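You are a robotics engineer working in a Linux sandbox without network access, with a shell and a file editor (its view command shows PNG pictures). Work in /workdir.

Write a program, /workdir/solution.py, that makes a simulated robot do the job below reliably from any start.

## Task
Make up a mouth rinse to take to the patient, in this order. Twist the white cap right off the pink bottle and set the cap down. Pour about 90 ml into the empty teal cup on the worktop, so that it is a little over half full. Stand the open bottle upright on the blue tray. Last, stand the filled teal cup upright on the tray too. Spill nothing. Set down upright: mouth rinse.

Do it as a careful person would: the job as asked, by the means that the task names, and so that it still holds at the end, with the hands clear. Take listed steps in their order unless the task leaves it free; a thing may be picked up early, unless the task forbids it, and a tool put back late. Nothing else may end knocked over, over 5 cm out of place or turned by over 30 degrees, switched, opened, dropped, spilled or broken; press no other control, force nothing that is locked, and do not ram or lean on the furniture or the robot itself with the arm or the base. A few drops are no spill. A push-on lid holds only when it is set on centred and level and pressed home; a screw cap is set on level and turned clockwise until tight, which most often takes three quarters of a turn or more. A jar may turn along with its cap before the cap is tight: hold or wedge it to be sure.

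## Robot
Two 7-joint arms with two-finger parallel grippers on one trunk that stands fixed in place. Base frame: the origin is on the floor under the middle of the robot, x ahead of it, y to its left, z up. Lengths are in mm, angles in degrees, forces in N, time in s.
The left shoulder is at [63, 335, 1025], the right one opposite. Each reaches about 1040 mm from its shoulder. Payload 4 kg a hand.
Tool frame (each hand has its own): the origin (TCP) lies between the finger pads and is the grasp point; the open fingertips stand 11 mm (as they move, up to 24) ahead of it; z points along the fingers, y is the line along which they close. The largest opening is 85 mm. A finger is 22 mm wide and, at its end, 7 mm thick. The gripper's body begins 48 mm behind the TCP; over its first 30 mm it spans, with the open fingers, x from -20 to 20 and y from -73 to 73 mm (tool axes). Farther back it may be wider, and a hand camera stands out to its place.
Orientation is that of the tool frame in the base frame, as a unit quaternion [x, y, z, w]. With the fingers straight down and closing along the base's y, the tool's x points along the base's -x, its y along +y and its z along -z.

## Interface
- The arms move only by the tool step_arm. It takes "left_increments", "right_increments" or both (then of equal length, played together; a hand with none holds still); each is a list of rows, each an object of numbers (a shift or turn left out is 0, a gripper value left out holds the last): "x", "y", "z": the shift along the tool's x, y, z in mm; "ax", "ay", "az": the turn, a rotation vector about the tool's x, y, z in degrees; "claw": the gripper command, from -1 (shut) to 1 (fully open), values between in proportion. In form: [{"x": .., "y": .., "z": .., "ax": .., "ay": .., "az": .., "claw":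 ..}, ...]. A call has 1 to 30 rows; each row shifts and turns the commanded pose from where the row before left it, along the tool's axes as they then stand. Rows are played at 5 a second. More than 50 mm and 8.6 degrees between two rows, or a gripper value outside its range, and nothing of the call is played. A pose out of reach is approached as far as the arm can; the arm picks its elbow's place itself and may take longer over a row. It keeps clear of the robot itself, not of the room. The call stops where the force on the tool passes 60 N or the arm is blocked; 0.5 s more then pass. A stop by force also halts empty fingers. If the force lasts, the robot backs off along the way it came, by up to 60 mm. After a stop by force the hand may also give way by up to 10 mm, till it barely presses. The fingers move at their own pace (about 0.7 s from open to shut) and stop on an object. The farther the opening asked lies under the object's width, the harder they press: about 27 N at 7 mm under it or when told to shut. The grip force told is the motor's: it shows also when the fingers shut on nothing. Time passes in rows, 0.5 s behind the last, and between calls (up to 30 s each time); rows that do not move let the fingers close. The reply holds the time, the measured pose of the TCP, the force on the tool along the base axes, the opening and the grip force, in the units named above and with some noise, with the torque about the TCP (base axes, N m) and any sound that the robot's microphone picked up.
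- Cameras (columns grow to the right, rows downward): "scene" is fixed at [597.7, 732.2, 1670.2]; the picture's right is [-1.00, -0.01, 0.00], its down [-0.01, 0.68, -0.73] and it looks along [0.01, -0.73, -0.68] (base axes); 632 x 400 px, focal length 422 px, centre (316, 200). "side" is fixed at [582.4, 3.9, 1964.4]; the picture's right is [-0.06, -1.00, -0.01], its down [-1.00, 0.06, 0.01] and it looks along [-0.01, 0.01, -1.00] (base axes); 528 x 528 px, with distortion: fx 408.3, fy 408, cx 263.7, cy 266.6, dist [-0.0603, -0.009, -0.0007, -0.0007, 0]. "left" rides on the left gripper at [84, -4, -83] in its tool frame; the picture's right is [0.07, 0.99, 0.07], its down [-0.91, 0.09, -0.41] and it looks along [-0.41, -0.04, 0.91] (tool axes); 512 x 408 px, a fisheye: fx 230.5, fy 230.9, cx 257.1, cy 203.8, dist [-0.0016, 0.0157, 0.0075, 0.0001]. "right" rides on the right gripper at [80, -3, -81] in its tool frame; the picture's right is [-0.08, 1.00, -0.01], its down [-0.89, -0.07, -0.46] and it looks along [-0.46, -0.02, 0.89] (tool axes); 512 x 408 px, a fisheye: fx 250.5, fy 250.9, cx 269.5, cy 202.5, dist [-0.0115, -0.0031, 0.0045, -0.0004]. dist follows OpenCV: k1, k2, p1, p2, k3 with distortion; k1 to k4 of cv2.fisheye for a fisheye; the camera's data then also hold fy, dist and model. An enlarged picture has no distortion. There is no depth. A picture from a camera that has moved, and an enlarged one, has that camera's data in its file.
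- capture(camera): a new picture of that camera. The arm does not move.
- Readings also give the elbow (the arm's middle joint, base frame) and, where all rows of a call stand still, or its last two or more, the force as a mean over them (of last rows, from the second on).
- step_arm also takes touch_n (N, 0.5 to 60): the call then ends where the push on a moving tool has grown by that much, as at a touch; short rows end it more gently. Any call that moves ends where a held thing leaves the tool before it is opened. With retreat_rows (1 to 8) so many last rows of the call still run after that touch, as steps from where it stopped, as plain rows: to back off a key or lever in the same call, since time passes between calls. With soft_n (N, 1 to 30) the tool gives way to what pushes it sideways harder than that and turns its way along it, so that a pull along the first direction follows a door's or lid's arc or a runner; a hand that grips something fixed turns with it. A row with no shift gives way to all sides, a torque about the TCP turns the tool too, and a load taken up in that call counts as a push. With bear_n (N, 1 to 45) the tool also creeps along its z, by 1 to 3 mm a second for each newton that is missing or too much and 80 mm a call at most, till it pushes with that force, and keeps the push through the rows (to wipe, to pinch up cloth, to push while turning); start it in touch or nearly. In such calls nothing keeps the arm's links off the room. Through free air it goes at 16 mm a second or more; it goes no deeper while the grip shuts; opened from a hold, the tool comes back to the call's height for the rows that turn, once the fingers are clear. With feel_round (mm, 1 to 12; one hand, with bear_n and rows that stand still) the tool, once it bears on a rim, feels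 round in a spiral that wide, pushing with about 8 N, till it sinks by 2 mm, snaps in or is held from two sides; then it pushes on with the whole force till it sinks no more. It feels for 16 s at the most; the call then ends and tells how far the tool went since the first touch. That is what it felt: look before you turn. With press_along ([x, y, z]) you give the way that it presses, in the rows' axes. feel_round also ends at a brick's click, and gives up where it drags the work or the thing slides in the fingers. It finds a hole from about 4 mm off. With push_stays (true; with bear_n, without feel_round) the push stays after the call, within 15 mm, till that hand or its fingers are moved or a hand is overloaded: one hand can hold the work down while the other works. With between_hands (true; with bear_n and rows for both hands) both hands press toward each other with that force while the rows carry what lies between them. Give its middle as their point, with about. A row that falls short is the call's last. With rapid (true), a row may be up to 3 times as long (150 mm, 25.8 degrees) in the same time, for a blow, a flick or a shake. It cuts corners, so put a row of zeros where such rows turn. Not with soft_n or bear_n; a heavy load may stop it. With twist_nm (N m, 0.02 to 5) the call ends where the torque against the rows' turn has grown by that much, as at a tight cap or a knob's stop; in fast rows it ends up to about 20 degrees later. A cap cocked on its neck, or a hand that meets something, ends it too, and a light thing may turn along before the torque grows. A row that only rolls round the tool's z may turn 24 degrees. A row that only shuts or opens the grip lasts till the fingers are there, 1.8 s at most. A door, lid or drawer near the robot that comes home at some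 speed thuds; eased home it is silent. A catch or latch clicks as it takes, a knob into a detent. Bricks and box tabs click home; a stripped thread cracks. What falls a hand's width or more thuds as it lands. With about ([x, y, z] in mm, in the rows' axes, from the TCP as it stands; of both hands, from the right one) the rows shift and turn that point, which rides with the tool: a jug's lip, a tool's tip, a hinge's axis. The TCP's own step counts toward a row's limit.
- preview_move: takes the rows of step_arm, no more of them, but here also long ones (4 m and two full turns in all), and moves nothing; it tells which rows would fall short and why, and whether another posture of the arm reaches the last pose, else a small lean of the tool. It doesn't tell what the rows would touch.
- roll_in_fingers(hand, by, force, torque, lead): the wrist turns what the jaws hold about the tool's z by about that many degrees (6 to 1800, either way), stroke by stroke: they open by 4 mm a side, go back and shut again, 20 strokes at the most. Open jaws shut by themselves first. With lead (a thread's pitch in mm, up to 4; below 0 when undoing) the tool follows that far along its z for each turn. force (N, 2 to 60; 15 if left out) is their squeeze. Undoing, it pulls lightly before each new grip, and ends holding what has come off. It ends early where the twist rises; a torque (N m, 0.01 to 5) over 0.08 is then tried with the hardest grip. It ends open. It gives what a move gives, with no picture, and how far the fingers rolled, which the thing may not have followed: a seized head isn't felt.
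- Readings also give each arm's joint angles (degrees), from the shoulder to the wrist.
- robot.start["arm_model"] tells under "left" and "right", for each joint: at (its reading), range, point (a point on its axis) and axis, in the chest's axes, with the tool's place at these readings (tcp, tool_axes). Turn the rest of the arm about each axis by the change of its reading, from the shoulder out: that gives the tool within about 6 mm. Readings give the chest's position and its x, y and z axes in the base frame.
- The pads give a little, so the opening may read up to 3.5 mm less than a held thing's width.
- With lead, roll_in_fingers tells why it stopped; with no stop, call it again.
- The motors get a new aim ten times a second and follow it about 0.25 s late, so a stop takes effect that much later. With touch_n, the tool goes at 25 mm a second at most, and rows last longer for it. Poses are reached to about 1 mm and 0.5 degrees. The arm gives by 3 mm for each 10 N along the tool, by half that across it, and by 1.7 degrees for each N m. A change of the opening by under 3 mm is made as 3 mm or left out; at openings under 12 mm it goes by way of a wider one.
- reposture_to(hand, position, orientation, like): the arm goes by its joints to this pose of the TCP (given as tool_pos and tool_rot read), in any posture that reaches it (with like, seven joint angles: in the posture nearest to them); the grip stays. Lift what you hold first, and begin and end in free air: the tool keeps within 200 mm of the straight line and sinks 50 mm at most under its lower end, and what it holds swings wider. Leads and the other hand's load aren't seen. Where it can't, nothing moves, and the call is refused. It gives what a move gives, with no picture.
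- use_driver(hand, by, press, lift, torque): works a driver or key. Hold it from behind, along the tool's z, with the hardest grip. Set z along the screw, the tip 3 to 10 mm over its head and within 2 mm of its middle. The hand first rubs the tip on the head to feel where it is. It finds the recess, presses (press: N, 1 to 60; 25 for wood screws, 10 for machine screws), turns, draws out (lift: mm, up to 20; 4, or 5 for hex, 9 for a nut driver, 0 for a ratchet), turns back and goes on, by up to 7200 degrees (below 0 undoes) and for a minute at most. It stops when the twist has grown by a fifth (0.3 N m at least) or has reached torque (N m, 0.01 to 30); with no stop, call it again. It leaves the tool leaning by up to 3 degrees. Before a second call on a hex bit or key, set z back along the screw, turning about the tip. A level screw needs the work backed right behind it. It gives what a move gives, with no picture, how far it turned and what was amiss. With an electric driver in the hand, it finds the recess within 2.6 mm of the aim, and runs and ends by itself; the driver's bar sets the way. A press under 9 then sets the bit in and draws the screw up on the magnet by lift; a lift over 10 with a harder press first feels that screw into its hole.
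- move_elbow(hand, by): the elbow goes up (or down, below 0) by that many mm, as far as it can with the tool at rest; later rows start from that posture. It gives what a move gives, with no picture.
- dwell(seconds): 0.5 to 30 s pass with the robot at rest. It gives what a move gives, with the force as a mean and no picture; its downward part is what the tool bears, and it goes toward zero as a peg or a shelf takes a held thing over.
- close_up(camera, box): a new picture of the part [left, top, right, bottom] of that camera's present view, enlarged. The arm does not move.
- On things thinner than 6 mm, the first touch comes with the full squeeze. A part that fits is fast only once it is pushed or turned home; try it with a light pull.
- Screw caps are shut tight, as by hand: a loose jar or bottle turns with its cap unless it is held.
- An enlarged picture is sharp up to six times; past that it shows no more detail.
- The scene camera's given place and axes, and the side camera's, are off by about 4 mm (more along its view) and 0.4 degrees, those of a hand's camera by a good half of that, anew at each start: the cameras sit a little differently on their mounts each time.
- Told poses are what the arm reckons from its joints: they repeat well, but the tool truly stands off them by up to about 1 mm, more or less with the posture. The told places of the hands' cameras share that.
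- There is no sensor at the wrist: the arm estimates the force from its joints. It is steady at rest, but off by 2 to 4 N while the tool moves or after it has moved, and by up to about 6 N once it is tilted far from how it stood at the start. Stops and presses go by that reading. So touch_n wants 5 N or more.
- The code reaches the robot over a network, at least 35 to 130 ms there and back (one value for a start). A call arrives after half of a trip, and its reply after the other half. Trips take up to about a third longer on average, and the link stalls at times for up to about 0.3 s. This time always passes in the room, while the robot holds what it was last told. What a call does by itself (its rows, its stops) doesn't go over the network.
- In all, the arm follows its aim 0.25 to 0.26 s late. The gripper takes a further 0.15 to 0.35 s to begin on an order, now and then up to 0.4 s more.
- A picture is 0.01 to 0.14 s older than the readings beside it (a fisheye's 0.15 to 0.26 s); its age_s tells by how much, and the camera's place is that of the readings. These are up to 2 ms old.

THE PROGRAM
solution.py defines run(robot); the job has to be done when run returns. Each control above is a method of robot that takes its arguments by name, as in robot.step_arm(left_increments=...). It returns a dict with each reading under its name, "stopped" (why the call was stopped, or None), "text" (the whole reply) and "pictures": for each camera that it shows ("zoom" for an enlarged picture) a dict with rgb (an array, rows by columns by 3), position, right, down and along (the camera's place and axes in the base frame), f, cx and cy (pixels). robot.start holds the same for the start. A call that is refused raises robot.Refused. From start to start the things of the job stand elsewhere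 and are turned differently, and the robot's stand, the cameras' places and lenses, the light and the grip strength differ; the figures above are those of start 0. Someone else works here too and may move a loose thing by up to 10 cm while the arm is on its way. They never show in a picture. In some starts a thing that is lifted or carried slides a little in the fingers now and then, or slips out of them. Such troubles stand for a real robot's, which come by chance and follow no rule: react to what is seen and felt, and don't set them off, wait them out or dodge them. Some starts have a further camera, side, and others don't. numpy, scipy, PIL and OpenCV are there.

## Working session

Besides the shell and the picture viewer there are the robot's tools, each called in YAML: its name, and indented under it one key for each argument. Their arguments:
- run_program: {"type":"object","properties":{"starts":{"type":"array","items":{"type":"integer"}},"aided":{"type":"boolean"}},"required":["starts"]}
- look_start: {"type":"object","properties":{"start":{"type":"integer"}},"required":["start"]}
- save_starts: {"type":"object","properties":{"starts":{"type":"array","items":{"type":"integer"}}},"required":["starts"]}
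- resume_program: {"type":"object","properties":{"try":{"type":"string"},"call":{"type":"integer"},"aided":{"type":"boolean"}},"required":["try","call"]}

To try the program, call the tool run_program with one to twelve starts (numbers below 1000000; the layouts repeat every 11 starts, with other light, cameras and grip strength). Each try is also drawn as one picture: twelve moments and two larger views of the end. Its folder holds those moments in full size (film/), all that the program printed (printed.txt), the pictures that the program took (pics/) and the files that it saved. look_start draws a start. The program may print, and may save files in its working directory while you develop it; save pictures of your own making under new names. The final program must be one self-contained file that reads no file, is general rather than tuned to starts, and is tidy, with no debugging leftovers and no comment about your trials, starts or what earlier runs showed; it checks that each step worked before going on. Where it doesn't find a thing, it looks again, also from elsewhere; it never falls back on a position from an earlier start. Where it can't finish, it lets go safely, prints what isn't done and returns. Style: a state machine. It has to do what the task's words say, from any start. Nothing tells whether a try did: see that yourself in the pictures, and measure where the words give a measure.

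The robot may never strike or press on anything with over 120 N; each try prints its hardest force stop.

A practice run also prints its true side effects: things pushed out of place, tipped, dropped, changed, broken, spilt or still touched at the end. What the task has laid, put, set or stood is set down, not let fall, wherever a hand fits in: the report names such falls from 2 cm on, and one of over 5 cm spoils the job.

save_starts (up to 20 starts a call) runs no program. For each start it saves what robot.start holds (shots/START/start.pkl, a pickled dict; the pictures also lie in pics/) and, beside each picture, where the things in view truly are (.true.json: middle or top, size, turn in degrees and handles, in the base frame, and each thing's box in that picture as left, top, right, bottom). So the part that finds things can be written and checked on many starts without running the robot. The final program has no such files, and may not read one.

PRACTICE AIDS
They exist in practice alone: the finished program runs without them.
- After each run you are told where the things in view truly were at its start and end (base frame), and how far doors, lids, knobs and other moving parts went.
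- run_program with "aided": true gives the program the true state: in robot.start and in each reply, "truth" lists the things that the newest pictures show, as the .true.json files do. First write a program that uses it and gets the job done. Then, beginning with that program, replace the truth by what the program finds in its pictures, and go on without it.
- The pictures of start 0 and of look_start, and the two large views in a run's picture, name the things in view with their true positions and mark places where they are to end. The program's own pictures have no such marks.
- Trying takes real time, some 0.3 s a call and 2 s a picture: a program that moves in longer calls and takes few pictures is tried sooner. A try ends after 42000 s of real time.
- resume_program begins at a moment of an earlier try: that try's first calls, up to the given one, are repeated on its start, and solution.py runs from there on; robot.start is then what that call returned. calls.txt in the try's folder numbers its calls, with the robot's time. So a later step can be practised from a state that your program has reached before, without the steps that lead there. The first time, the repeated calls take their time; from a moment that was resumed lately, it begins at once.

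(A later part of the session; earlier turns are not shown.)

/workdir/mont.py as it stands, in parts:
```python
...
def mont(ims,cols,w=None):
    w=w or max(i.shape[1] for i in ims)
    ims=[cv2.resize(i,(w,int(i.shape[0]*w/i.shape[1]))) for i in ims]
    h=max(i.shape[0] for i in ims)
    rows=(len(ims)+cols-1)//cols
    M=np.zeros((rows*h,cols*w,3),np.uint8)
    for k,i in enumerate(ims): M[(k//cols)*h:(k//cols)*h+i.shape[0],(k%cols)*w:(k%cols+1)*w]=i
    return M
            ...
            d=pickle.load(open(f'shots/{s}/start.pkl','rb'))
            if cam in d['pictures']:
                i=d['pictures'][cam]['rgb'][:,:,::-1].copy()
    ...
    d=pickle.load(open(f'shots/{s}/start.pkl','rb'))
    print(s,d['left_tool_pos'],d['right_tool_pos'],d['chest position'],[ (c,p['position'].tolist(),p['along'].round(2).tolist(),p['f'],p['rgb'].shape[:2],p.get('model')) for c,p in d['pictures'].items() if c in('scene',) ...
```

View /workdir/viz/scene0.png

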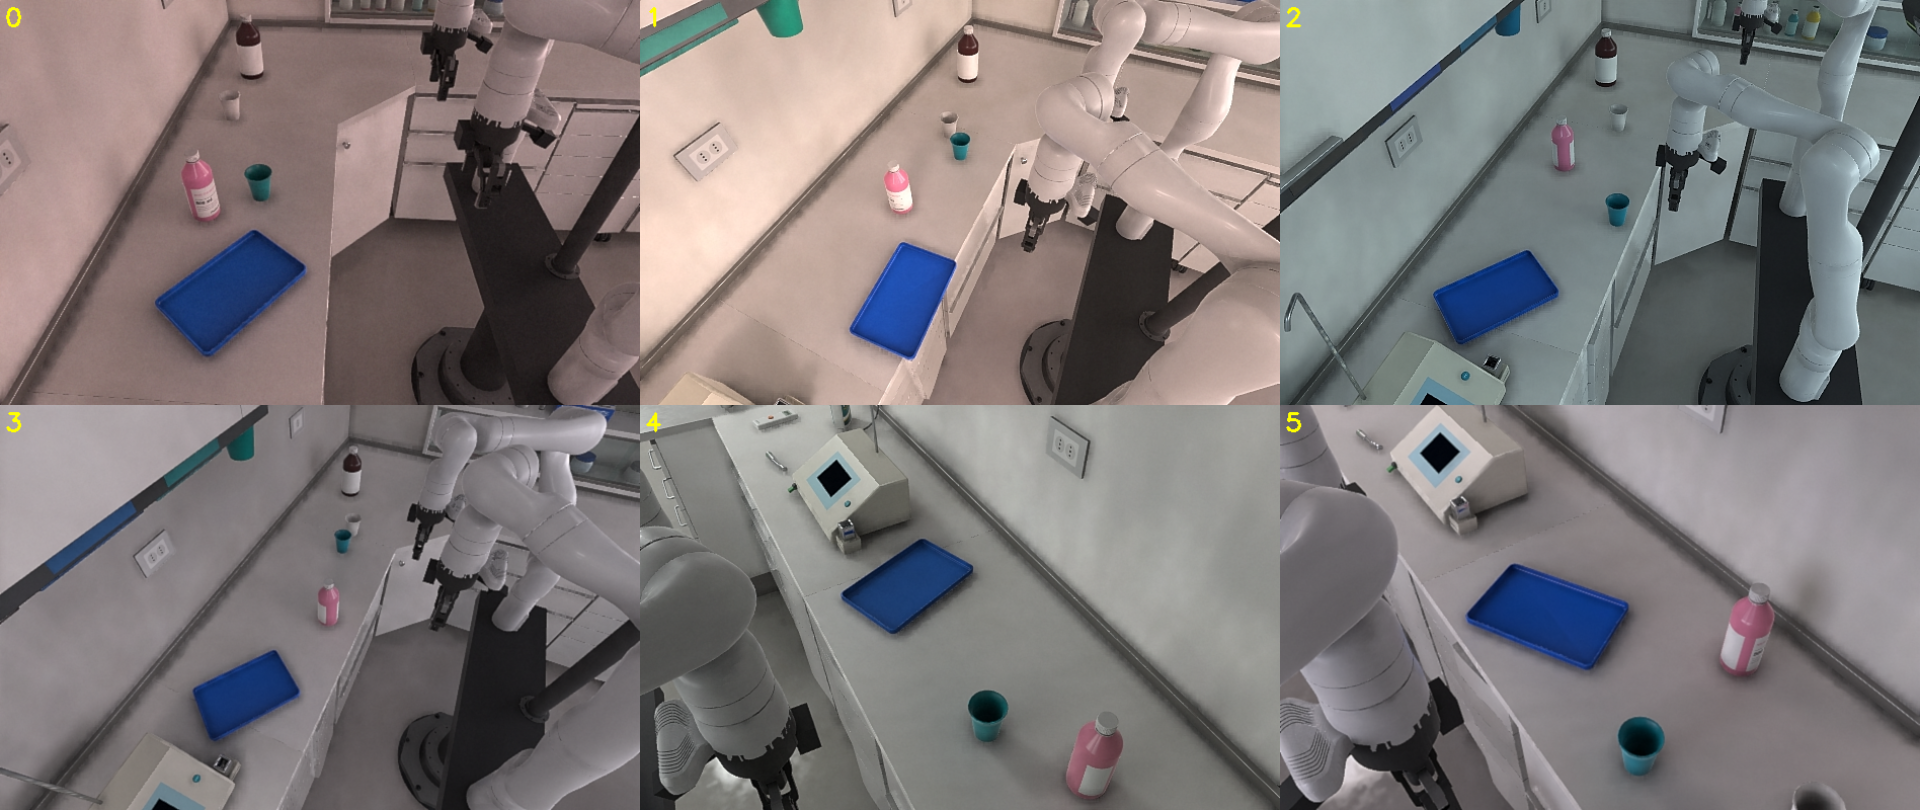

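View /workdir/viz/scene1.png

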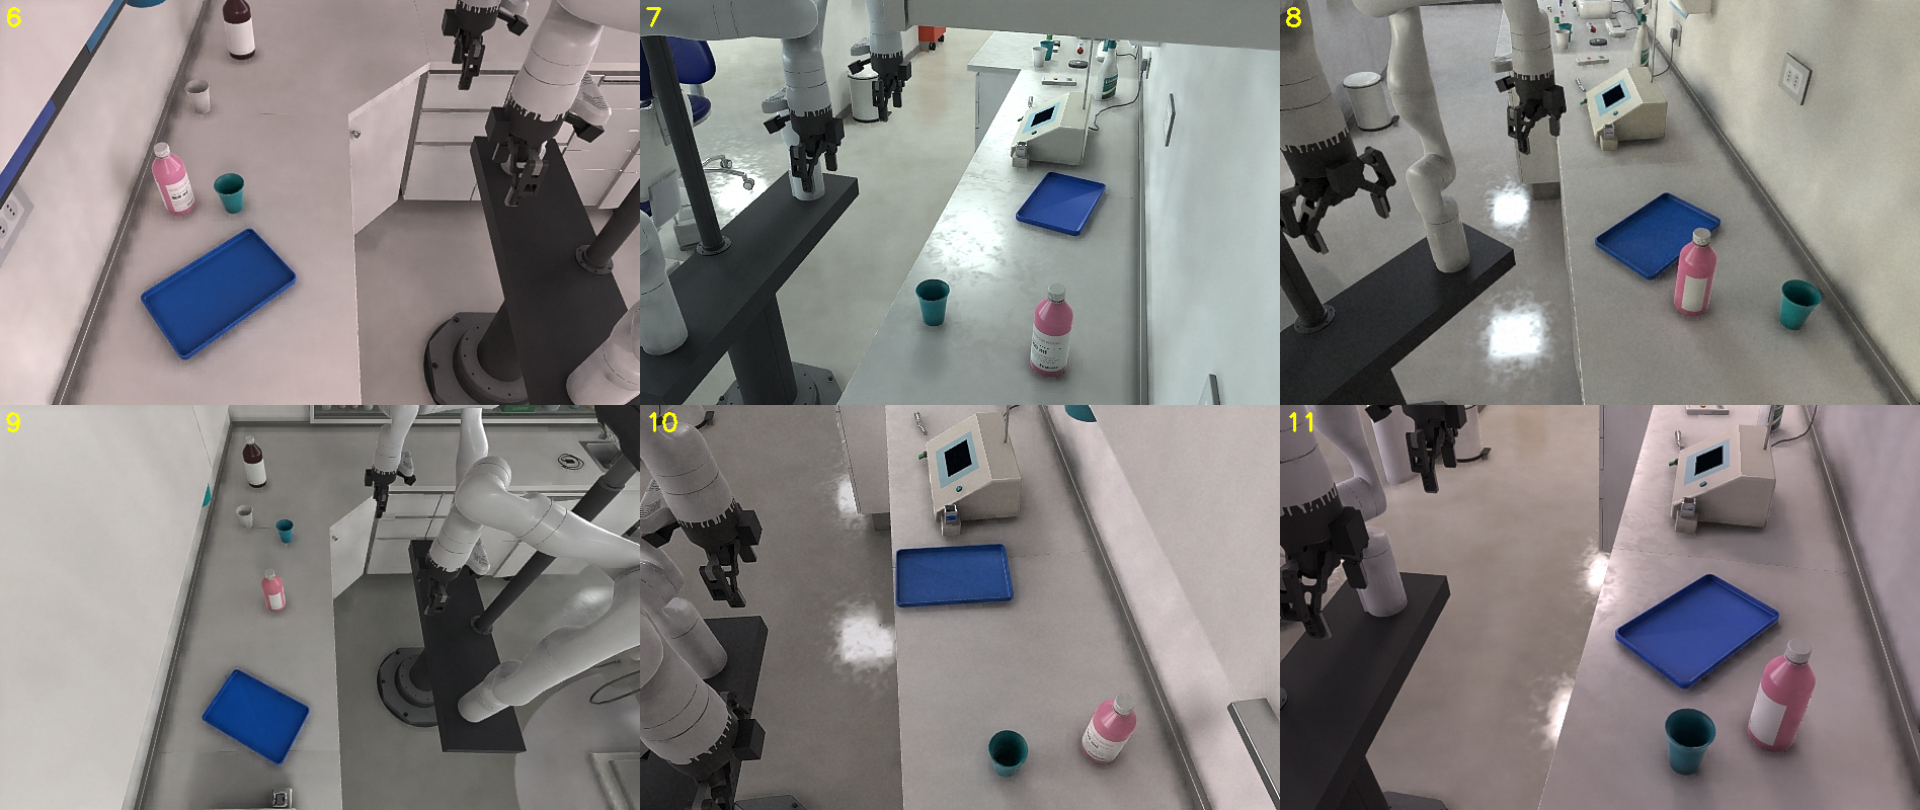

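View /workdir/viz/side0.png

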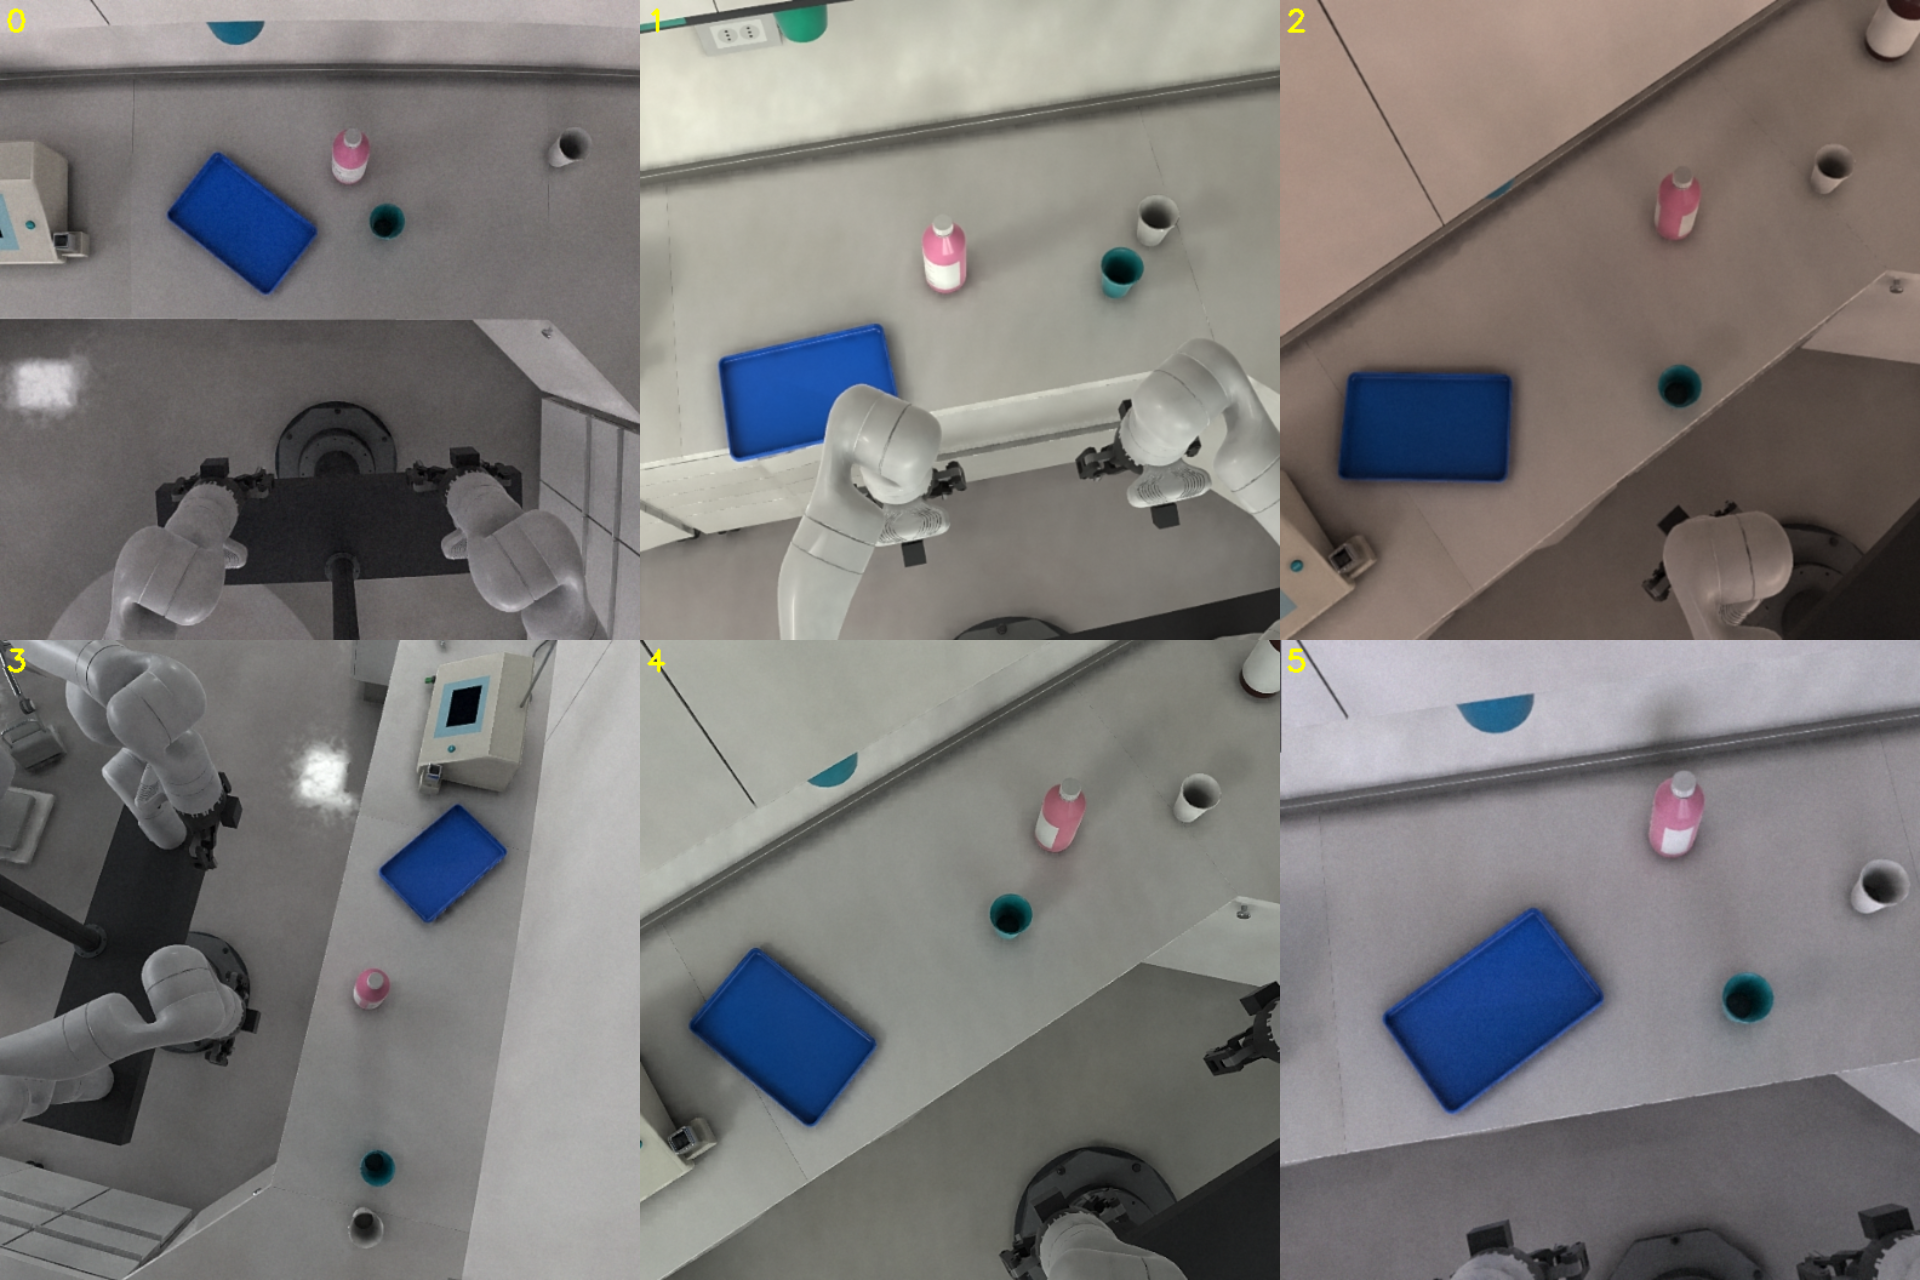

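View /workdir/viz/side1.png

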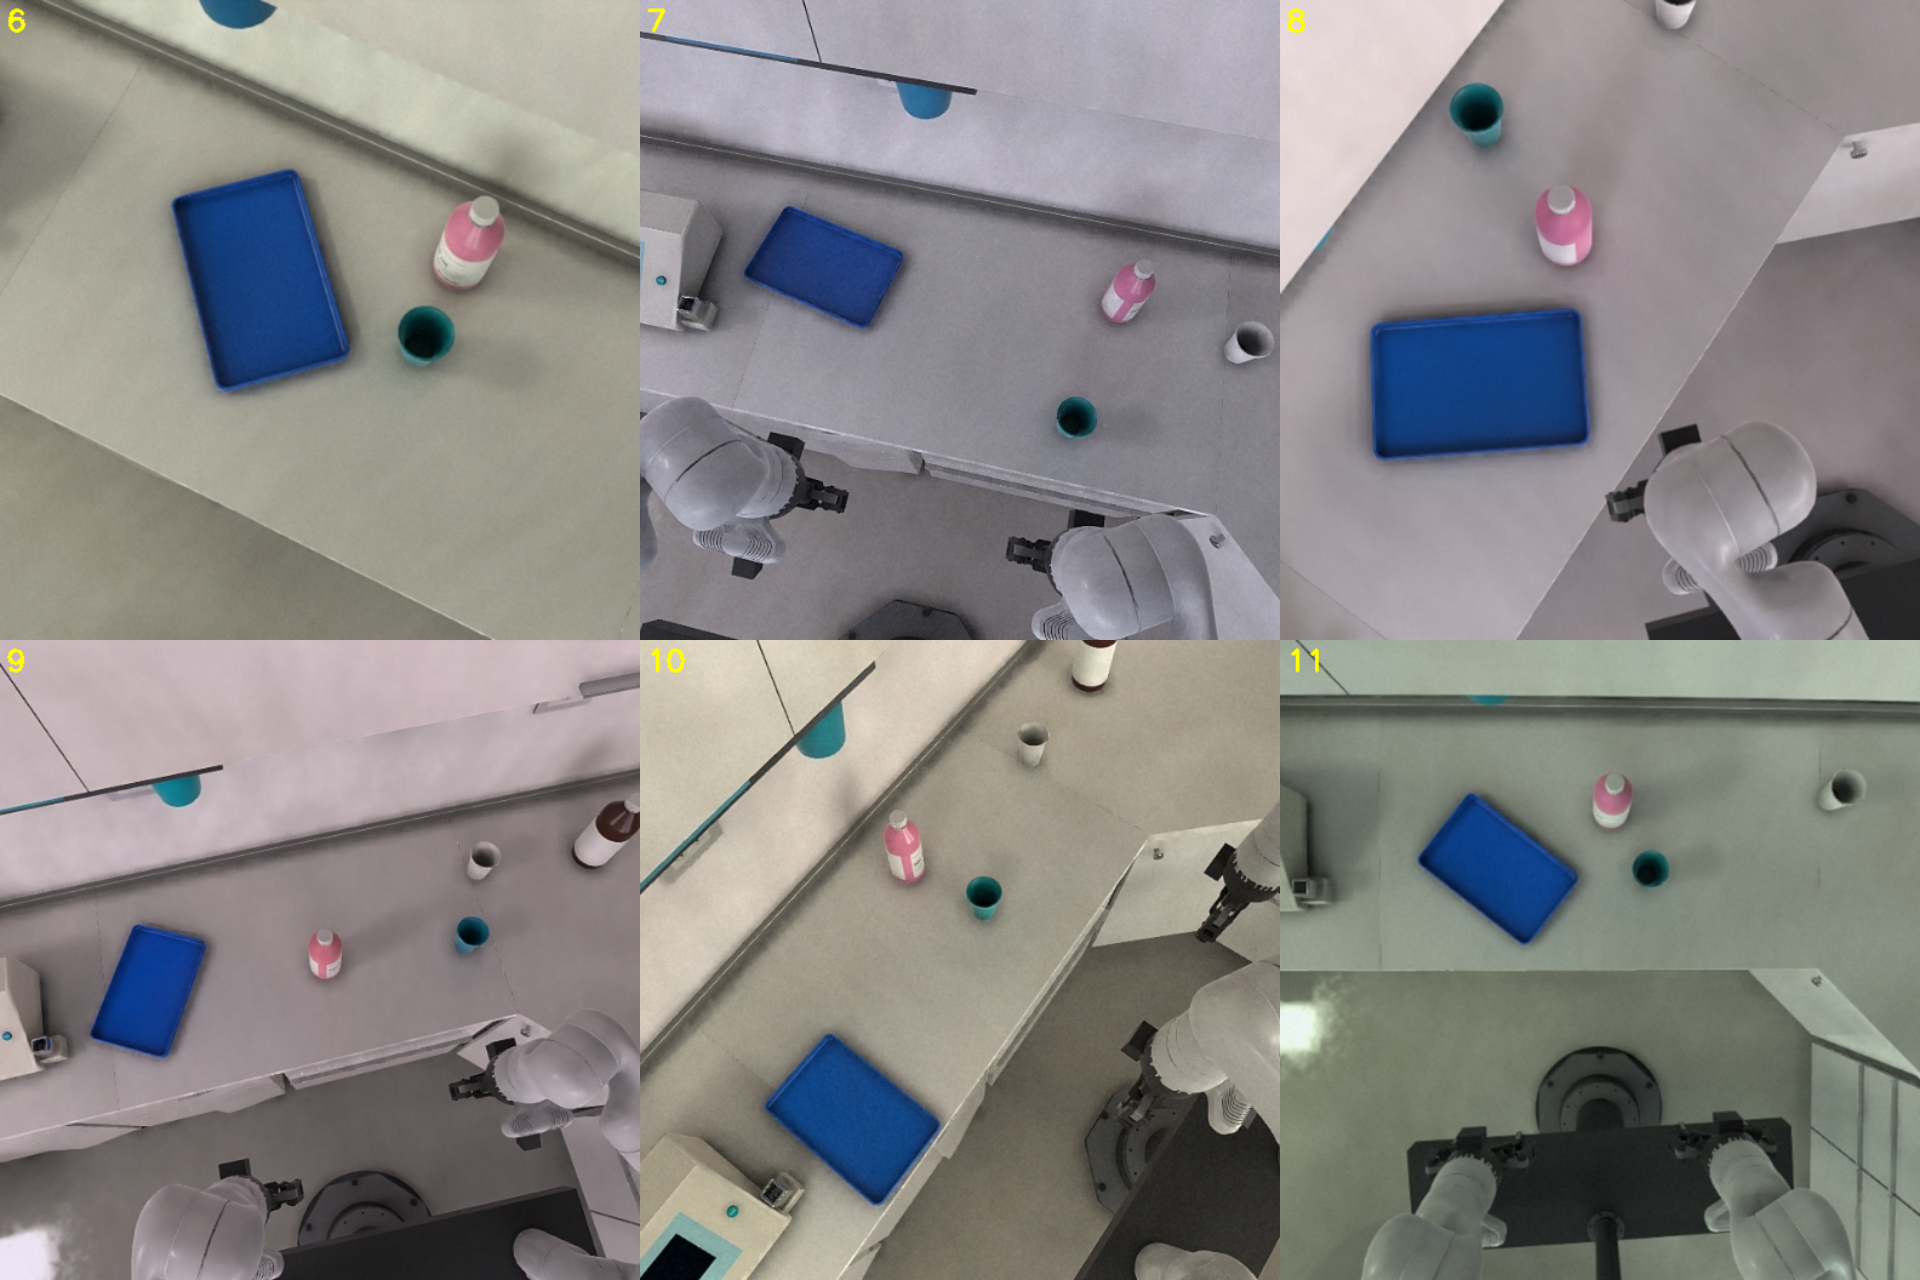

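save_starts:
  starts: [20,21,22,23,24,25,26,27,28,29,30,31,32,33,34,35,36,37,38,39]

```text
shots/20: start.pkl, pics/000_scene.true.json, pics/000_right.true.json, pics/000_left.true.json, pics/000_side.true.json
shots/21: start.pkl, pics/000_scene.true.json, pics/000_right.true.json, pics/000_left.true.json, pics/000_side.true.json
shots/22: start.pkl, pics/000_scene.true.json, pics/000_right.true.json, pics/000_left.true.json, pics/000_side.true.json
shots/23: start.pkl, pics/000_scene.true.json, pics/000_right.true.json, pics/000_left.true.json, pics/000_side.true.json
shots/24: start.pkl, pics/000_scene.true.json, pics/000_right.true.json, pics/000_left.true.json, pics/000_side.true.json
shots/25: start.pkl, pics/000_scene.true.json, pics/000_right.true.json, pics/000_left.true.json, pics/000_side.true.json
shots/26: start.pkl, pics/000_scene.true.json, pics/000_right.true.json, pics/000_left.true.json, pics/000_side.true.json
shots/27: start.pkl, pics/000_scene.true.json, pics/000_right.true.json, pics/000_left.true.json, pics/000_side.true.json
shots/28: start.pkl, pics/000_scene.true.json, pics/000_right.true.json, pics/000_left.true.json, pics/000_side.true.json
shots/29: start.pkl, pics/000_scene.true.json, pics/000_right.true.json, pics/000_left.true.json, pics/000_side.true.json
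shots/30: start.pkl, pics/000_scene.true.json, pics/000_right.true.json, pics/000_left.true.json, pics/000_side.true.json
shots/31: start.pkl, pics/000_scene.true.json, pics/000_right.true.json, pics/000_left.true.json, pics/000_side.true.json
shots/32: start.pkl, pics/000_scene.true.json, pics/000_right.true.json, pics/000_left.true.json, pics/000_side.true.json
shots/33: start.pkl, pics/000_scene.true.json, pics/000_right.true.json, pics/000_left.true.json, pics/000_side.true.json
shots/34: start.pkl, pics/000_scene.true.json, pics/000_right.true.json, pics/000_left.true.json, pics/000_side.true.json
shots/35: start.pkl, pics/000_scene.true.json, pics/000_right.true.json, pics/000_left.true.json, pics/000_side.true.json
shots/36: start.pkl, pics/000_scene.true.json, pics/000_right.true.json, pics/000_left.true.json, pics/000_side.true.json
shots/37: start.pkl, pics/000_scene.true.json, pics/000_right.true.json, pics/000_left.true.json, pics/000_side.true.json
shots/38: start.pkl, pics/000_scene.true.json, pics/000_right.true.json, pics/000_left.true.json, pics/000_side.true.json
shots/39: start.pkl, pics/000_scene.true.json, pics/000_right.true.json, pics/000_left.true.json, pics/000_side.true.json
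```

```bash
cd /workdir; cat > camlib.py <<'E'
import numpy as np, cv2, pickle, json, glob
def project(c,P):
    P=np.asarray(P,float); d=P-np.asarray(c['position'])
    x=d@np.asarray(c['right']); y=d@np.asarray(c['down']); z=d@np.asarray(c['along'])
    m=c.get('model'); k=c.get('dist')
    if m=='fisheye':
        r=np.hypot(x,y)+1e-9; t=np.arctan2(r,z); td=t*(1+k[0]*t**2+k[1]*t**4+k[2]*t**6+k[3]*t**8)
        a=x/r*td; b=y/r*td
    else:
        a=x/z; b=y/z
        if m=='radial':
            r2=a*a+b*b; s=1+k[0]*r2+k[1]*r2**2+k[4]*r2**3
            a,b=a*s+2*k[2]*a*b+k[3]*(r2+2*a*a), b*s+k[2]*(r2+2*b*b)+2*k[3]*a*b
    return np.stack([c['cx']+c['f']*a,c['cy']+c.get('fy',c['f'])*b],-1)
def load(s):
    d=pickle.load(open(f'/workdir/shots/{s}/start.pkl','rb'))
    T={}
    for f in glob.glob(f'/workdir/shots/{s}/pics/*.true.json'):
        for t in json.load(open(f))['things']: T[t['name']]=t
    return d,T
E
cat > rect.py <<'E'
from camlib import *
from mont import mont
ims=[]
for s in range(11):
    d,T=load(s); z=T['rinse cup']['foot_top_z'][0]
    X,Y=np.meshgrid(np.arange(1200,300,-3.),np.arange(1100,-820,-3.),indexing='ij')
    c=d['pictures']['side']
    uv=project(c,np.stack([X,Y,X*0+z],-1)).astype(np.float32)
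    i=cv2.remap(c['rgb'][:,:,::-1],uv[...,0],uv[...,1],cv2.INTER_LINEAR)
    for x in range(400,1200,200): cv2.line(i,(0,(1200-x)//3),(640,(1200-x)//3),(0,200,200),1); cv2.putText(i,str(x),(0,(1200-x)//3),0,0.4,(0,255,255))
    for y in range(-800,1100,200): cv2.line(i,((1100-y)//3,0),((1100-y)//3,300),(0,200,200),1); cv2.putText(i,str(y),((1100-y)//3,295),0,0.4,(0,255,255))
    cv2.putText(i,str(s),(5,25),0,0.8,(0,0,255),2)
    ims.append(i)
cv2.imwrite('viz/rect.png',mont(ims,3))
for s in range(40):
    d,T=load(s); print(s,'side' in d['pictures'],{k:(v['centre'],v['size']) for k,v in T.items() if k in('lid','rinse cup')}, [k for k in T if k not in ('lid','rinse cup','instrument tray','mouth rinse bottle')])
E
python3 rect.py | cut -c1-170 | tail -20
```

```text
20 True {'rinse cup': ([743.0, -335.0, 900.0], [71.0, 68.0, 81.0]), 'lid': ([756.0, -6.0, 1043.0], [31.0, 31.0, 16.0])} []
21 True {'rinse cup': ([727.0, -7.0, 890.0], [70.0, 66.0, 79.0])} []
22 True {'rinse cup': ([768.0, -129.0, 924.0], [73.0, 69.0, 83.0])} []
23 True {'rinse cup': ([711.0, -289.0, 921.0], [73.0, 69.0, 83.0])} []
24 True {'rinse cup': ([603.0, -11.0, 891.0], [71.0, 68.0, 81.0]), 'lid': ([834.0, -225.0, 1034.0], [31.0, 31.0, 16.0])} []
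25 True {'rinse cup': ([743.0, -354.0, 882.0], [70.0, 66.0, 79.0]), 'lid': ([661.0, -2.0, 1023.0], [30.0, 30.0, 16.0])} []
26 True {'rinse cup': ([752.0, -54.0, 895.0], [71.0, 68.0, 81.0])} []
27 True {'rinse cup': ([646.0, -153.0, 904.0], [71.0, 68.0, 81.0])} []
28 True {'rinse cup': ([842.0, -40.0, 894.0], [71.0, 68.0, 81.0])} []
29 True {'rinse cup': ([650.0, -203.0, 879.0], [69.0, 66.0, 79.0])} []
30 True {'rinse cup': ([903.0, 519.0, 923.0], [73.0, 69.0, 83.0]), 'lid': ([716.0, 443.0, 1070.0], [32.0, 32.0, 16.0])} []
31 True {'rinse cup': ([743.0, -335.0, 900.0], [71.0, 68.0, 81.0]), 'lid': ([756.0, -6.0, 1043.0], [31.0, 31.0, 16.0])} []
32 True {'rinse cup': ([727.0, -7.0, 890.0], [70.0, 66.0, 79.0])} []
33 True {'rinse cup': ([768.0, -129.0, 924.0], [73.0, 69.0, 83.0])} []
34 True {'rinse cup': ([711.0, -289.0, 921.0], [73.0, 69.0, 83.0])} []
35 True {'rinse cup': ([603.0, -11.0, 891.0], [71.0, 68.0, 81.0]), 'lid': ([834.0, -225.0, 1034.0], [31.0, 31.0, 16.0])} []
36 True {'rinse cup': ([743.0, -354.0, 882.0], [70.0, 66.0, 79.0]), 'lid': ([661.0, -2.0, 1023.0], [30.0, 30.0, 16.0])} []
37 True {'rinse cup': ([752.0, -54.0, 895.0], [71.0, 68.0, 81.0])} []
38 True {'rinse cup': ([646.0, -153.0, 904.0], [71.0, 68.0, 81.0])} []
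39 True {'rinse cup': ([842.0, -40.0, 894.0], [71.0, 68.0, 81.0])} []
```

View /workdir/viz/rect.png

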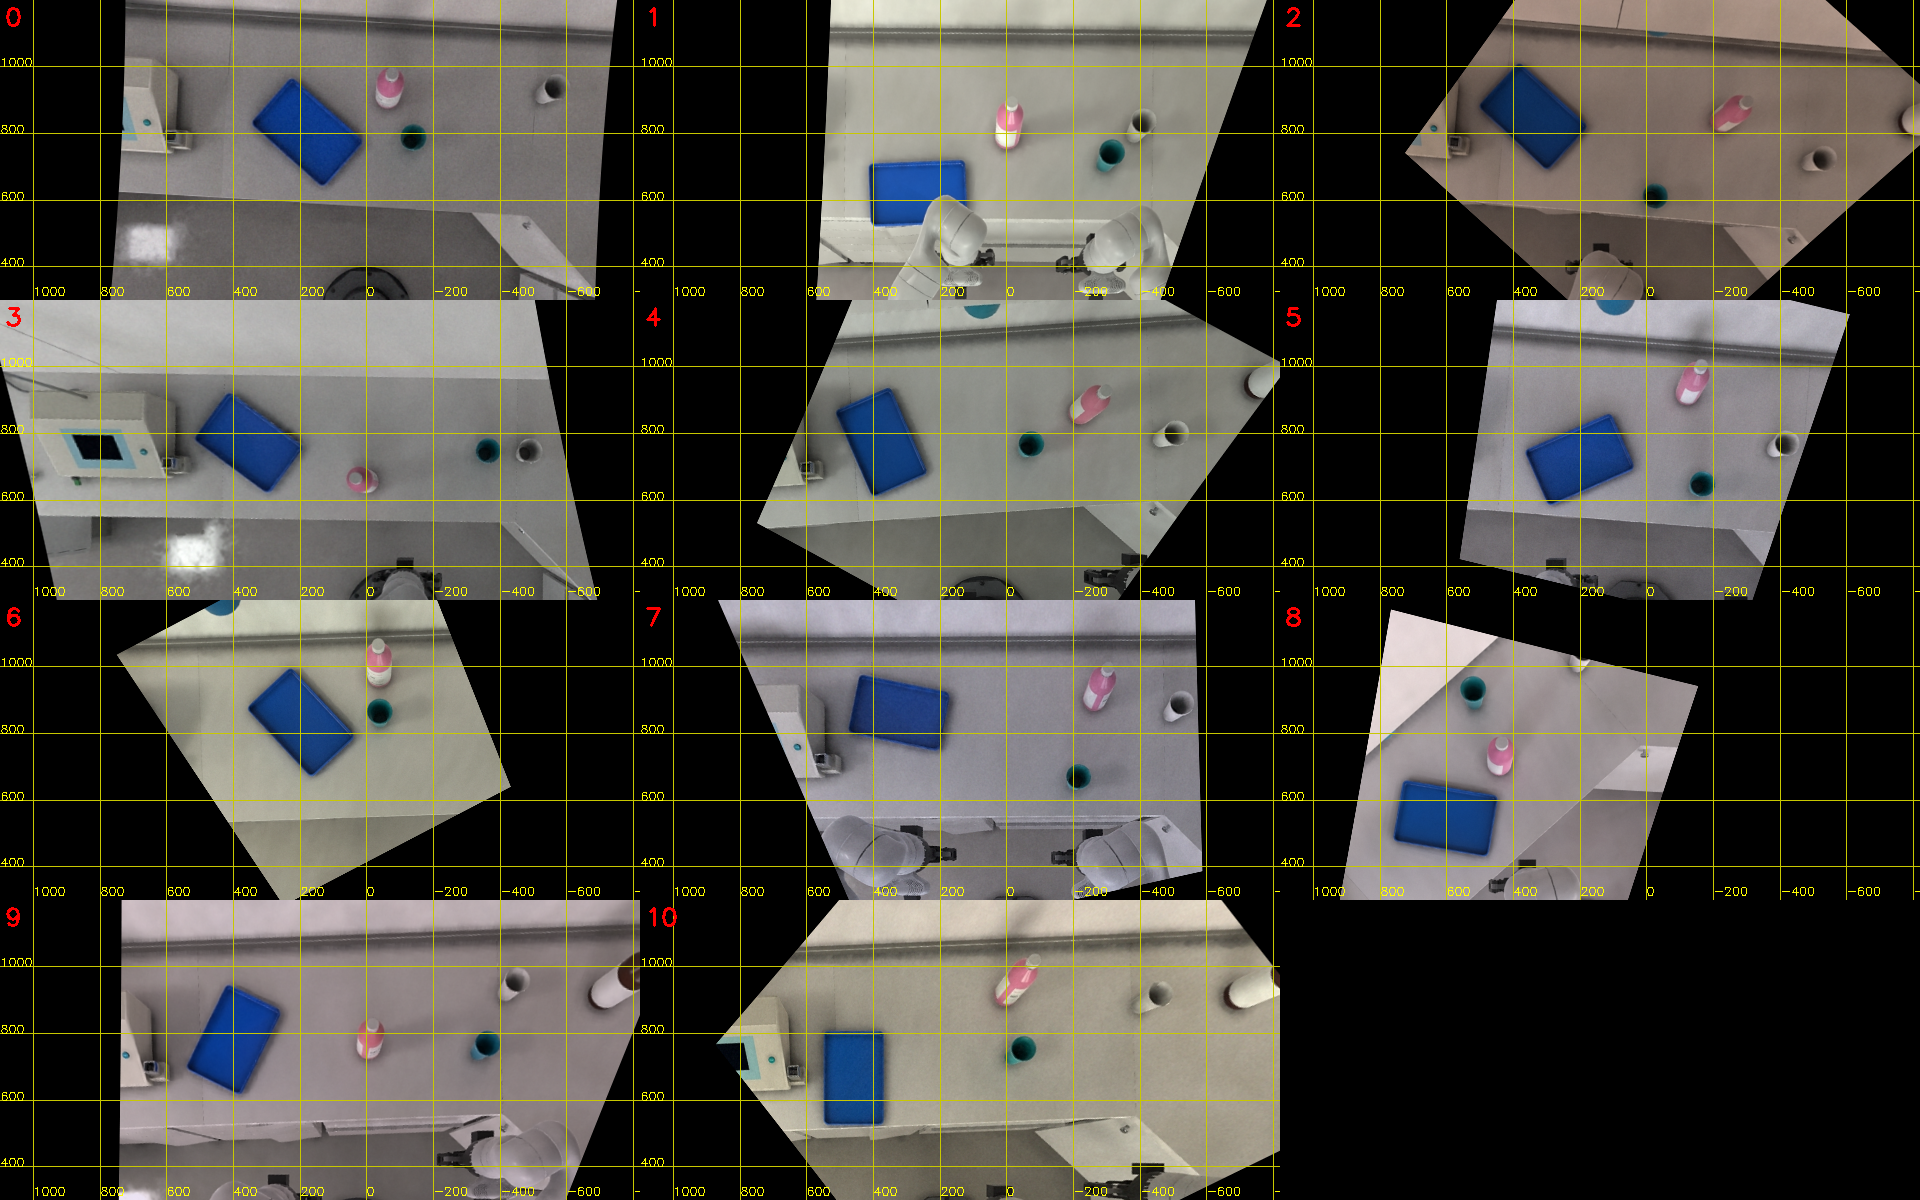

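```bash
cd /workdir; mkdir -p exp; cat > exp/base.py <<'E'
import numpy as np, cv2, time
from scipy.spatial.transform import Rotation as Rot
UP=np.array([0,0,1.])
def rot(axis,deg):
    a=np.asarray(axis,float); return Rot.from_rotvec(a/np.linalg.norm(a)*np.radians(deg)).as_matrix()
def aim(az,pitch):
    a,p=np.radians([az,pitch])
    z=np.array([np.cos(a)*np.cos(p),np.sin(a)*np.cos(p),-np.sin(p)])
    x=np.array([np.cos(a)*np.sin(p),np.sin(a)*np.sin(p),np.cos(p)])
    return np.stack([x,np.cross(z,x),z],1)
class Kin:
    def __init__(s,m,chest,axes):
        A=np.array(axes).T
        s.q0=np.array(m['at']); s.rng=np.array(m['range'])
        s.pt=np.array(m['point'])@A.T+chest; s.ax=np.array(m['axis'])@A.T
        s.tcp=A@np.array(m['tcp'])+chest; s.R=A@np.array(m['tool_axes']).T
    def fk(s,q):
        R=np.eye(3); t=np.zeros(3); P=[];Ax=[]
        for i in range(7):
            P.append(R@s.pt[i]+t); Ax.append(R@s.ax[i])
            Ri=rot(s.ax[i],q[i]-s.q0[i]); t=t+R@(s.pt[i]-Ri@s.pt[i]); R=R@Ri
        return R@s.tcp+t,R@s.R,np.array(P),np.array(Ax)
    def ik(s,p,R,q):
        q=np.array(q,float)
        for it in range(200):
            p0,R0,P,A=s.fk(q)
            e=np.r_[(p-p0)/300,Rot.from_matrix(R@R0.T).as_rotvec()]
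            if np.linalg.norm(e)<1e-3: return q
            J=np.r_[np.cross(A,p0-P).T/300,A.T]
            d=J.T@np.linalg.solve(J@J.T+1e-3*np.eye(6),e); d*=min(1,0.2/abs(d).max())
            q=np.clip(q+np.degrees(d),s.rng[:,0],s.rng[:,1])
        return None
class Bot:
    def __init__(s,robot):
        s.r=robot; s.last=robot.start; s.cmd={h:s.pose(h) for h in('left','right')}
    def pose(s,h): return np.array(s.last[h+'_tool_pos']),Rot.from_quat(s.last[h+'_tool_rot']).as_matrix()
    def show(s,tag,h):
        l=s.last; p,R=s.pose(h); pc,Rc=s.cmd[h]
        print(tag,'t',l['time_s'],h,p,'err',(p-pc).round(1),np.degrees(Rot.from_matrix(R@Rc.T).as_rotvec()).round(2),'F',l[h+'_ft_force'],'T',l[h+'_ft_torque'],'w',l[h+'_width'],l[h+'_grip_force'],'q',l[h+'_joint angles'],'el',l[h+'_elbow'],'STOP',l['stopped'])
    def path(s,h,poses,v=30,w=6,claw=None,tag='',**kw):
        p,R=s.cmd[h]; rows=[]
        for p1,R1 in poses:
            rv=Rot.from_matrix(R1@R.T).as_rotvec()
            n=max(1,int(np.ceil(max(np.linalg.norm(p1-p)/v,np.degrees(np.linalg.norm(rv))/w))))
            dp=(p1-p)/n; dR=Rot.from_rotvec(rv/n).as_matrix()
            for i in range(n):
                d=R.T@dp; a=np.degrees(R.T@rv/n)
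                rows.append(dict(zip(['x','y','z','ax','ay','az'],map(float,np.r_[d,a]))))
                if claw is not None: rows[-1]['claw']=claw
                R=dR@R
            p,R=p1,R1
        for i in range(0,len(rows),30):
            s.last=s.r.step_arm(**{h+'_increments':rows[i:i+30]},**kw)
            if s.last['stopped']: break
        s.cmd[h]=(p,R); s.show(tag,h)
        if s.last['stopped']: s.cmd[h]=s.pose(h)
    def go(s,h,p,R=None,**kw): s.path(h,[(np.array(p,float),s.cmd[h][1] if R is None else R)],**kw)
    def grip(s,h,w):
        s.last=s.r.step_arm(**{h+'_increments':[{'claw':w/42.5-1},{},{}]}); s.show('grip %s'%w,h)
    def repo(s,h,p,R,like=None):
        kw={} if like is None else {'like':list(map(float,like))}
        s.last=s.r.reposture_to(hand=h,position=list(map(float,p)),orientation=list(map(float,Rot.from_matrix(R).as_quat())),**kw)
        s.cmd[h]=(np.array(p,float),R); s.show('repo',h)
def truth(rep): 
    t=rep['truth']; t=t['things'] if isinstance(t,dict) else t
    return {x['name']:x for x in t}
def project(c,P):
    P=np.asarray(P,float); d=P-np.asarray(c['position'])
    x=d@np.asarray(c['right']); y=d@np.asarray(c['down']); z=d@np.asarray(c['along'])
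    m=c.get('model'); k=c.get('dist')
    if m=='fisheye':
        r=np.hypot(x,y)+1e-9; t=np.arctan2(r,z); td=t*(1+k[0]*t**2+k[1]*t**4+k[2]*t**6+k[3]*t**8)
        a=x/r*td; b=y/r*td
    else:
        a=x/z; b=y/z
        if m=='radial':
            r2=a*a+b*b; s=1+k[0]*r2+k[1]*r2**2+k[4]*r2**3
            a,b=a*s+2*k[2]*a*b+k[3]*(r2+2*a*a), b*s+k[2]*(r2+2*b*b)+2*k[3]*a*b
    return np.stack([c['cx']+c['f']*a,c['cy']+c.get('fy',c['f'])*b],-1)
def zoom(robot,cam,c,P,rad):
    u=project(c,P); r=rad*c['f']/np.linalg.norm(np.asarray(P)-c['position'])
    H,W=c['rgb'].shape[:2]
    return robot.close_up(camera=cam,box=[int(max(0,u[0]-r)),int(max(0,u[1]-r)),int(min(W,u[0]+r)),int(min(H,u[1]+r))])
E
cat > exp/e1.py <<'E'
def run(robot):
    b=Bot(robot); T=truth(robot.start); print(T)
    st=robot.start
    K={h:Kin(st['arm_model'][h],np.array(st['chest position']),st['chest axes']) for h in('left','right')}
    bo=T['mouth rinse bottle']; z0,zt=bo['foot_top_z']; B=np.array(bo['centre'][:2]+[z0])
    cu=np.array(T['rinse cup']['centre'])
    sc=st['pictures']['scene']
    r=zoom(robot,'scene',sc,bo['centre'],130); print(r['text'],{k:(v if k!='rgb' else v.shape) for k,v in r['pictures']['zoom'].items()})
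    zoom(robot,'scene',sc,cu,70)
    R=aim(-26,10); G=B+UP*80
    pre=G-R[:,2]*120+UP*40
    q=K['left'].ik(pre,R,[26,30,0,100,0,-30,0]); print('ik',q)
    b.repo('left',pre,R,q); print(b.last['text'])
    r=robot.capture(camera='left'); print(r['text']); robot.capture(camera='scene')
    r=zoom(robot,'left',r['pictures']['left'],bo['centre'],130); print({k:(v if k!='rgb' else v.shape) for k,v in r['pictures']['zoom'].items()})
    b.go('left',G-R[:,2]*80,tag='pre'); print(b.last['text'],b.last['pictures'].keys())
    b.go('left',G,v=15,tag='in')
    robot.capture(camera='left')
    b.grip('left',0)
    robot.capture(camera='left')
    b.go('left',G+UP*20,v=8,tag='lift')
    b.last=robot.dwell(seconds=2); b.show('dwell','left')
    S=np.array([620,-110,z0])
    b.go('left',S+UP*100,aim(-45,10),v=20,tag='carry')
    b.go('left',S+UP*75,v=4,touch_n=6,tag='down'); print(b.last['text'])
    Rr=aim(180,90)
    b.go('right',S+UP*(zt-z0+70),Rr,tag='above')
    r=robot.capture(camera='right'); print(truth(r)); robot.capture(camera='scene');r=robot.capture(camera='left'); print(truth(r))
    b.go('right',S+UP*(zt-z0+5),Rr,v=10,tag='on')
    robot.capture(camera='left')
    b.grip('right',0)
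    robot.capture(camera='left');robot.capture(camera='right')
    for i in range(3):
        b.last=robot.roll_in_fingers(hand='right',by=-720,force=30,torque=2,lead=-3); print(b.last['text'])
        r=robot.capture(camera='left'); print(truth(r))
        if b.last['right_grip_force']>3: break
    b.cmd['right']=b.pose('right')
    b.go('right',b.cmd['right'][0]+UP*40,v=8,tag='up')
    r=robot.capture(camera='left'); print(truth(r));robot.capture(camera='right');robot.capture(camera='scene')
E
cat exp/base.py exp/e1.py > solution.py
```

```text
(no output)
```

run_program:
  starts: [9]
  aided: true

```text
start 9: the program ran to its end; ended at 69 s after 30 calls; force stops 0; side effects: rinse bottle is still touched; rinse bottle/cap is still touched; picture: runs/003_start9/film.png
truly, at the start (base frame, mm): mouth rinse bottle middle [756.0, -6.0, 954.0], turned -51.0 degrees; rinse cup middle [743.0, -335.0, 900.0], turned 34.0 degrees; instrument tray middle [777.0, 395.0, 869.0], turned -26.0 degrees; lid middle [756.0, -6.0, 1043.0], turned -51.0 degrees
truly, at the end (base frame, mm): mouth rinse bottle middle [620.0, -111.0, 954.0], turned -70.0 degrees; rinse cup middle [743.0, -335.0, 900.0], turned 34.0 degrees; instrument tray middle [777.0, 395.0, 869.0], turned -26.0 degrees; lid middle [619.0, -111.0, 1091.0], turned -61.0 degrees; deep cabinet top drawer middle [693.0, -131.0, 585.0], slid to 0.0 (shut 0.0, open 360.0); rinse cup middle [920.0, -418.0, 900.0], turned -88.0 degrees
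truly, parts that move: deep cabinet top drawer slides from 0 (shut) to 360 (open) mm: 0 at the start, 0 to 0 on the way, 0 at the end
 [28.7, 50.2, -6.3, 113.5, 12.4, -62.8, 1.4]
left_elbow: [345.9, 180.1, 1294.0]
right_tool_pos: [618.8, -111.3, 1061.8]
right_tool_rot: [-0.086, 0.996, 0.0, 0.002]
right_ft_force: [0.4, -0.7, 2.5]
right_ft_torque: [0.2, 0.02, -0.05]
right_width: 30.4
right_grip_force: 90.7
right_joint angles: [10.0, 46.8, -37.4, 39.0, 26.8, 99.5, 157.2]
right_elbow: [361.1, -284.0, 1316.0]
chest position: [0.1, -0.0, 1024.7]
chest axes: [[1.0, 0.0, 0.0], [0.0, 1.0, 0.0], [0.0, 0.0, 1.0]]
fingers rolled: -370.0
strokes: 3
stopped: it has come off its thread and is still held
{'mouth rinse bottle': {'name': 'mouth rinse bottle', 'centre': [620.0, -111.0, 954.0], 'size': [70.0, 70.0, 188.0], 'yaw': -70.0, 'tilt': 0, 'foot_top_z': [860.0, 1048.0]}, 'rinse cup': {'name': 'rinse cup', 'centre': [920.0, -418.0, 900.0], 'size': [71.0, 68.0, 81.0], 'yaw': -88.0, 'tilt': 0, 'foot_top_z': [860.0, 941.0]}, 'instrument tray': {'name': 'instrument tray', 'centre': [777.0, 395.0, 869.0], 'size': [280.0, 180.0, 18.0], 'yaw': -26.0, 'tilt': 0, 'foot_top_z': [860.0, 878.0]}, 'lid': {'name': 'lid', 'centre': [619.0, -112.0, 1052.0], 'size': [31.0, 31.0, 16.0], 'yaw': -61.0, 'tilt': 0, 'foot_top_z': [1043.0, 1060.0]}, 'deep cabinet top drawer': {'name': 'deep cabinet top drawer', 'centre': [693.0, -131.0, 585.0], 'handles': [[560.0, -135.0, 806.0]], 'moves': 'slides', 'axis': [-1.0, -0.04, 0.0], 'now': 0.0, 'shut_open': [0.0, 360.0]}}
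up t 68.4 right [ 618.5 -110.8 1101.5] err [-0.3  0.5 -0.3] [-0.11 -0.01 -0.  ] F [-0.1, -0.1, 2.5] T [0.15, -0.09, -0.01] w 30.4 90.8 q [13.2, 47.9, -36.3, 27.9, 27.7, 108.1, 159.7] el [362.9, -265.9, 1310.2] STOP None
{'mouth rinse bottle': {'name': 'mouth rinse bottle', 'centre': [620.0, -111.0, 954.0], 'size': [70.0, 70.0, 188.0], 'yaw': -70.0, 'tilt': 0, 'foot_top_z': [860.0, 1048.0]}, 'rinse cup': {'name': 'rinse cup', 'centre': [920.0, -418.0, 900.0], 'size': [71.0, 68.0, 81.0], 'yaw': -88.0, 'tilt': 0, 'foot_top_z': [860.0, 941.0]}, 'instrument tray': {'name': 'instrument tray', 'centre': [777.0, 395.0, 869.0], 'size': [280.0, 180.0, 18.0], 'yaw': -26.0, 'tilt': 0, 'foot_top_z': [860.0, 878.0]}, 'lid': {'name': 'lid', 'centre': [619.0, -111.0, 1091.0], 'size': [31.0, 31.0, 16.0], 'yaw': -61.0, 'tilt': 0, 'foot_top_z': [1083.0, 1099.0]}, 'deep cabinet top drawer': {'name': 'deep cabinet top drawer', 'centre': [693.0, -131.0, 585.0], 'handles': [[560.0, -135.0, 806.0]], 'moves': 'slides', 'axis': [-1.0, -0.04, 0.0], 'now': 0.0, 'shut_open': [0.0, 360.0]}}
```

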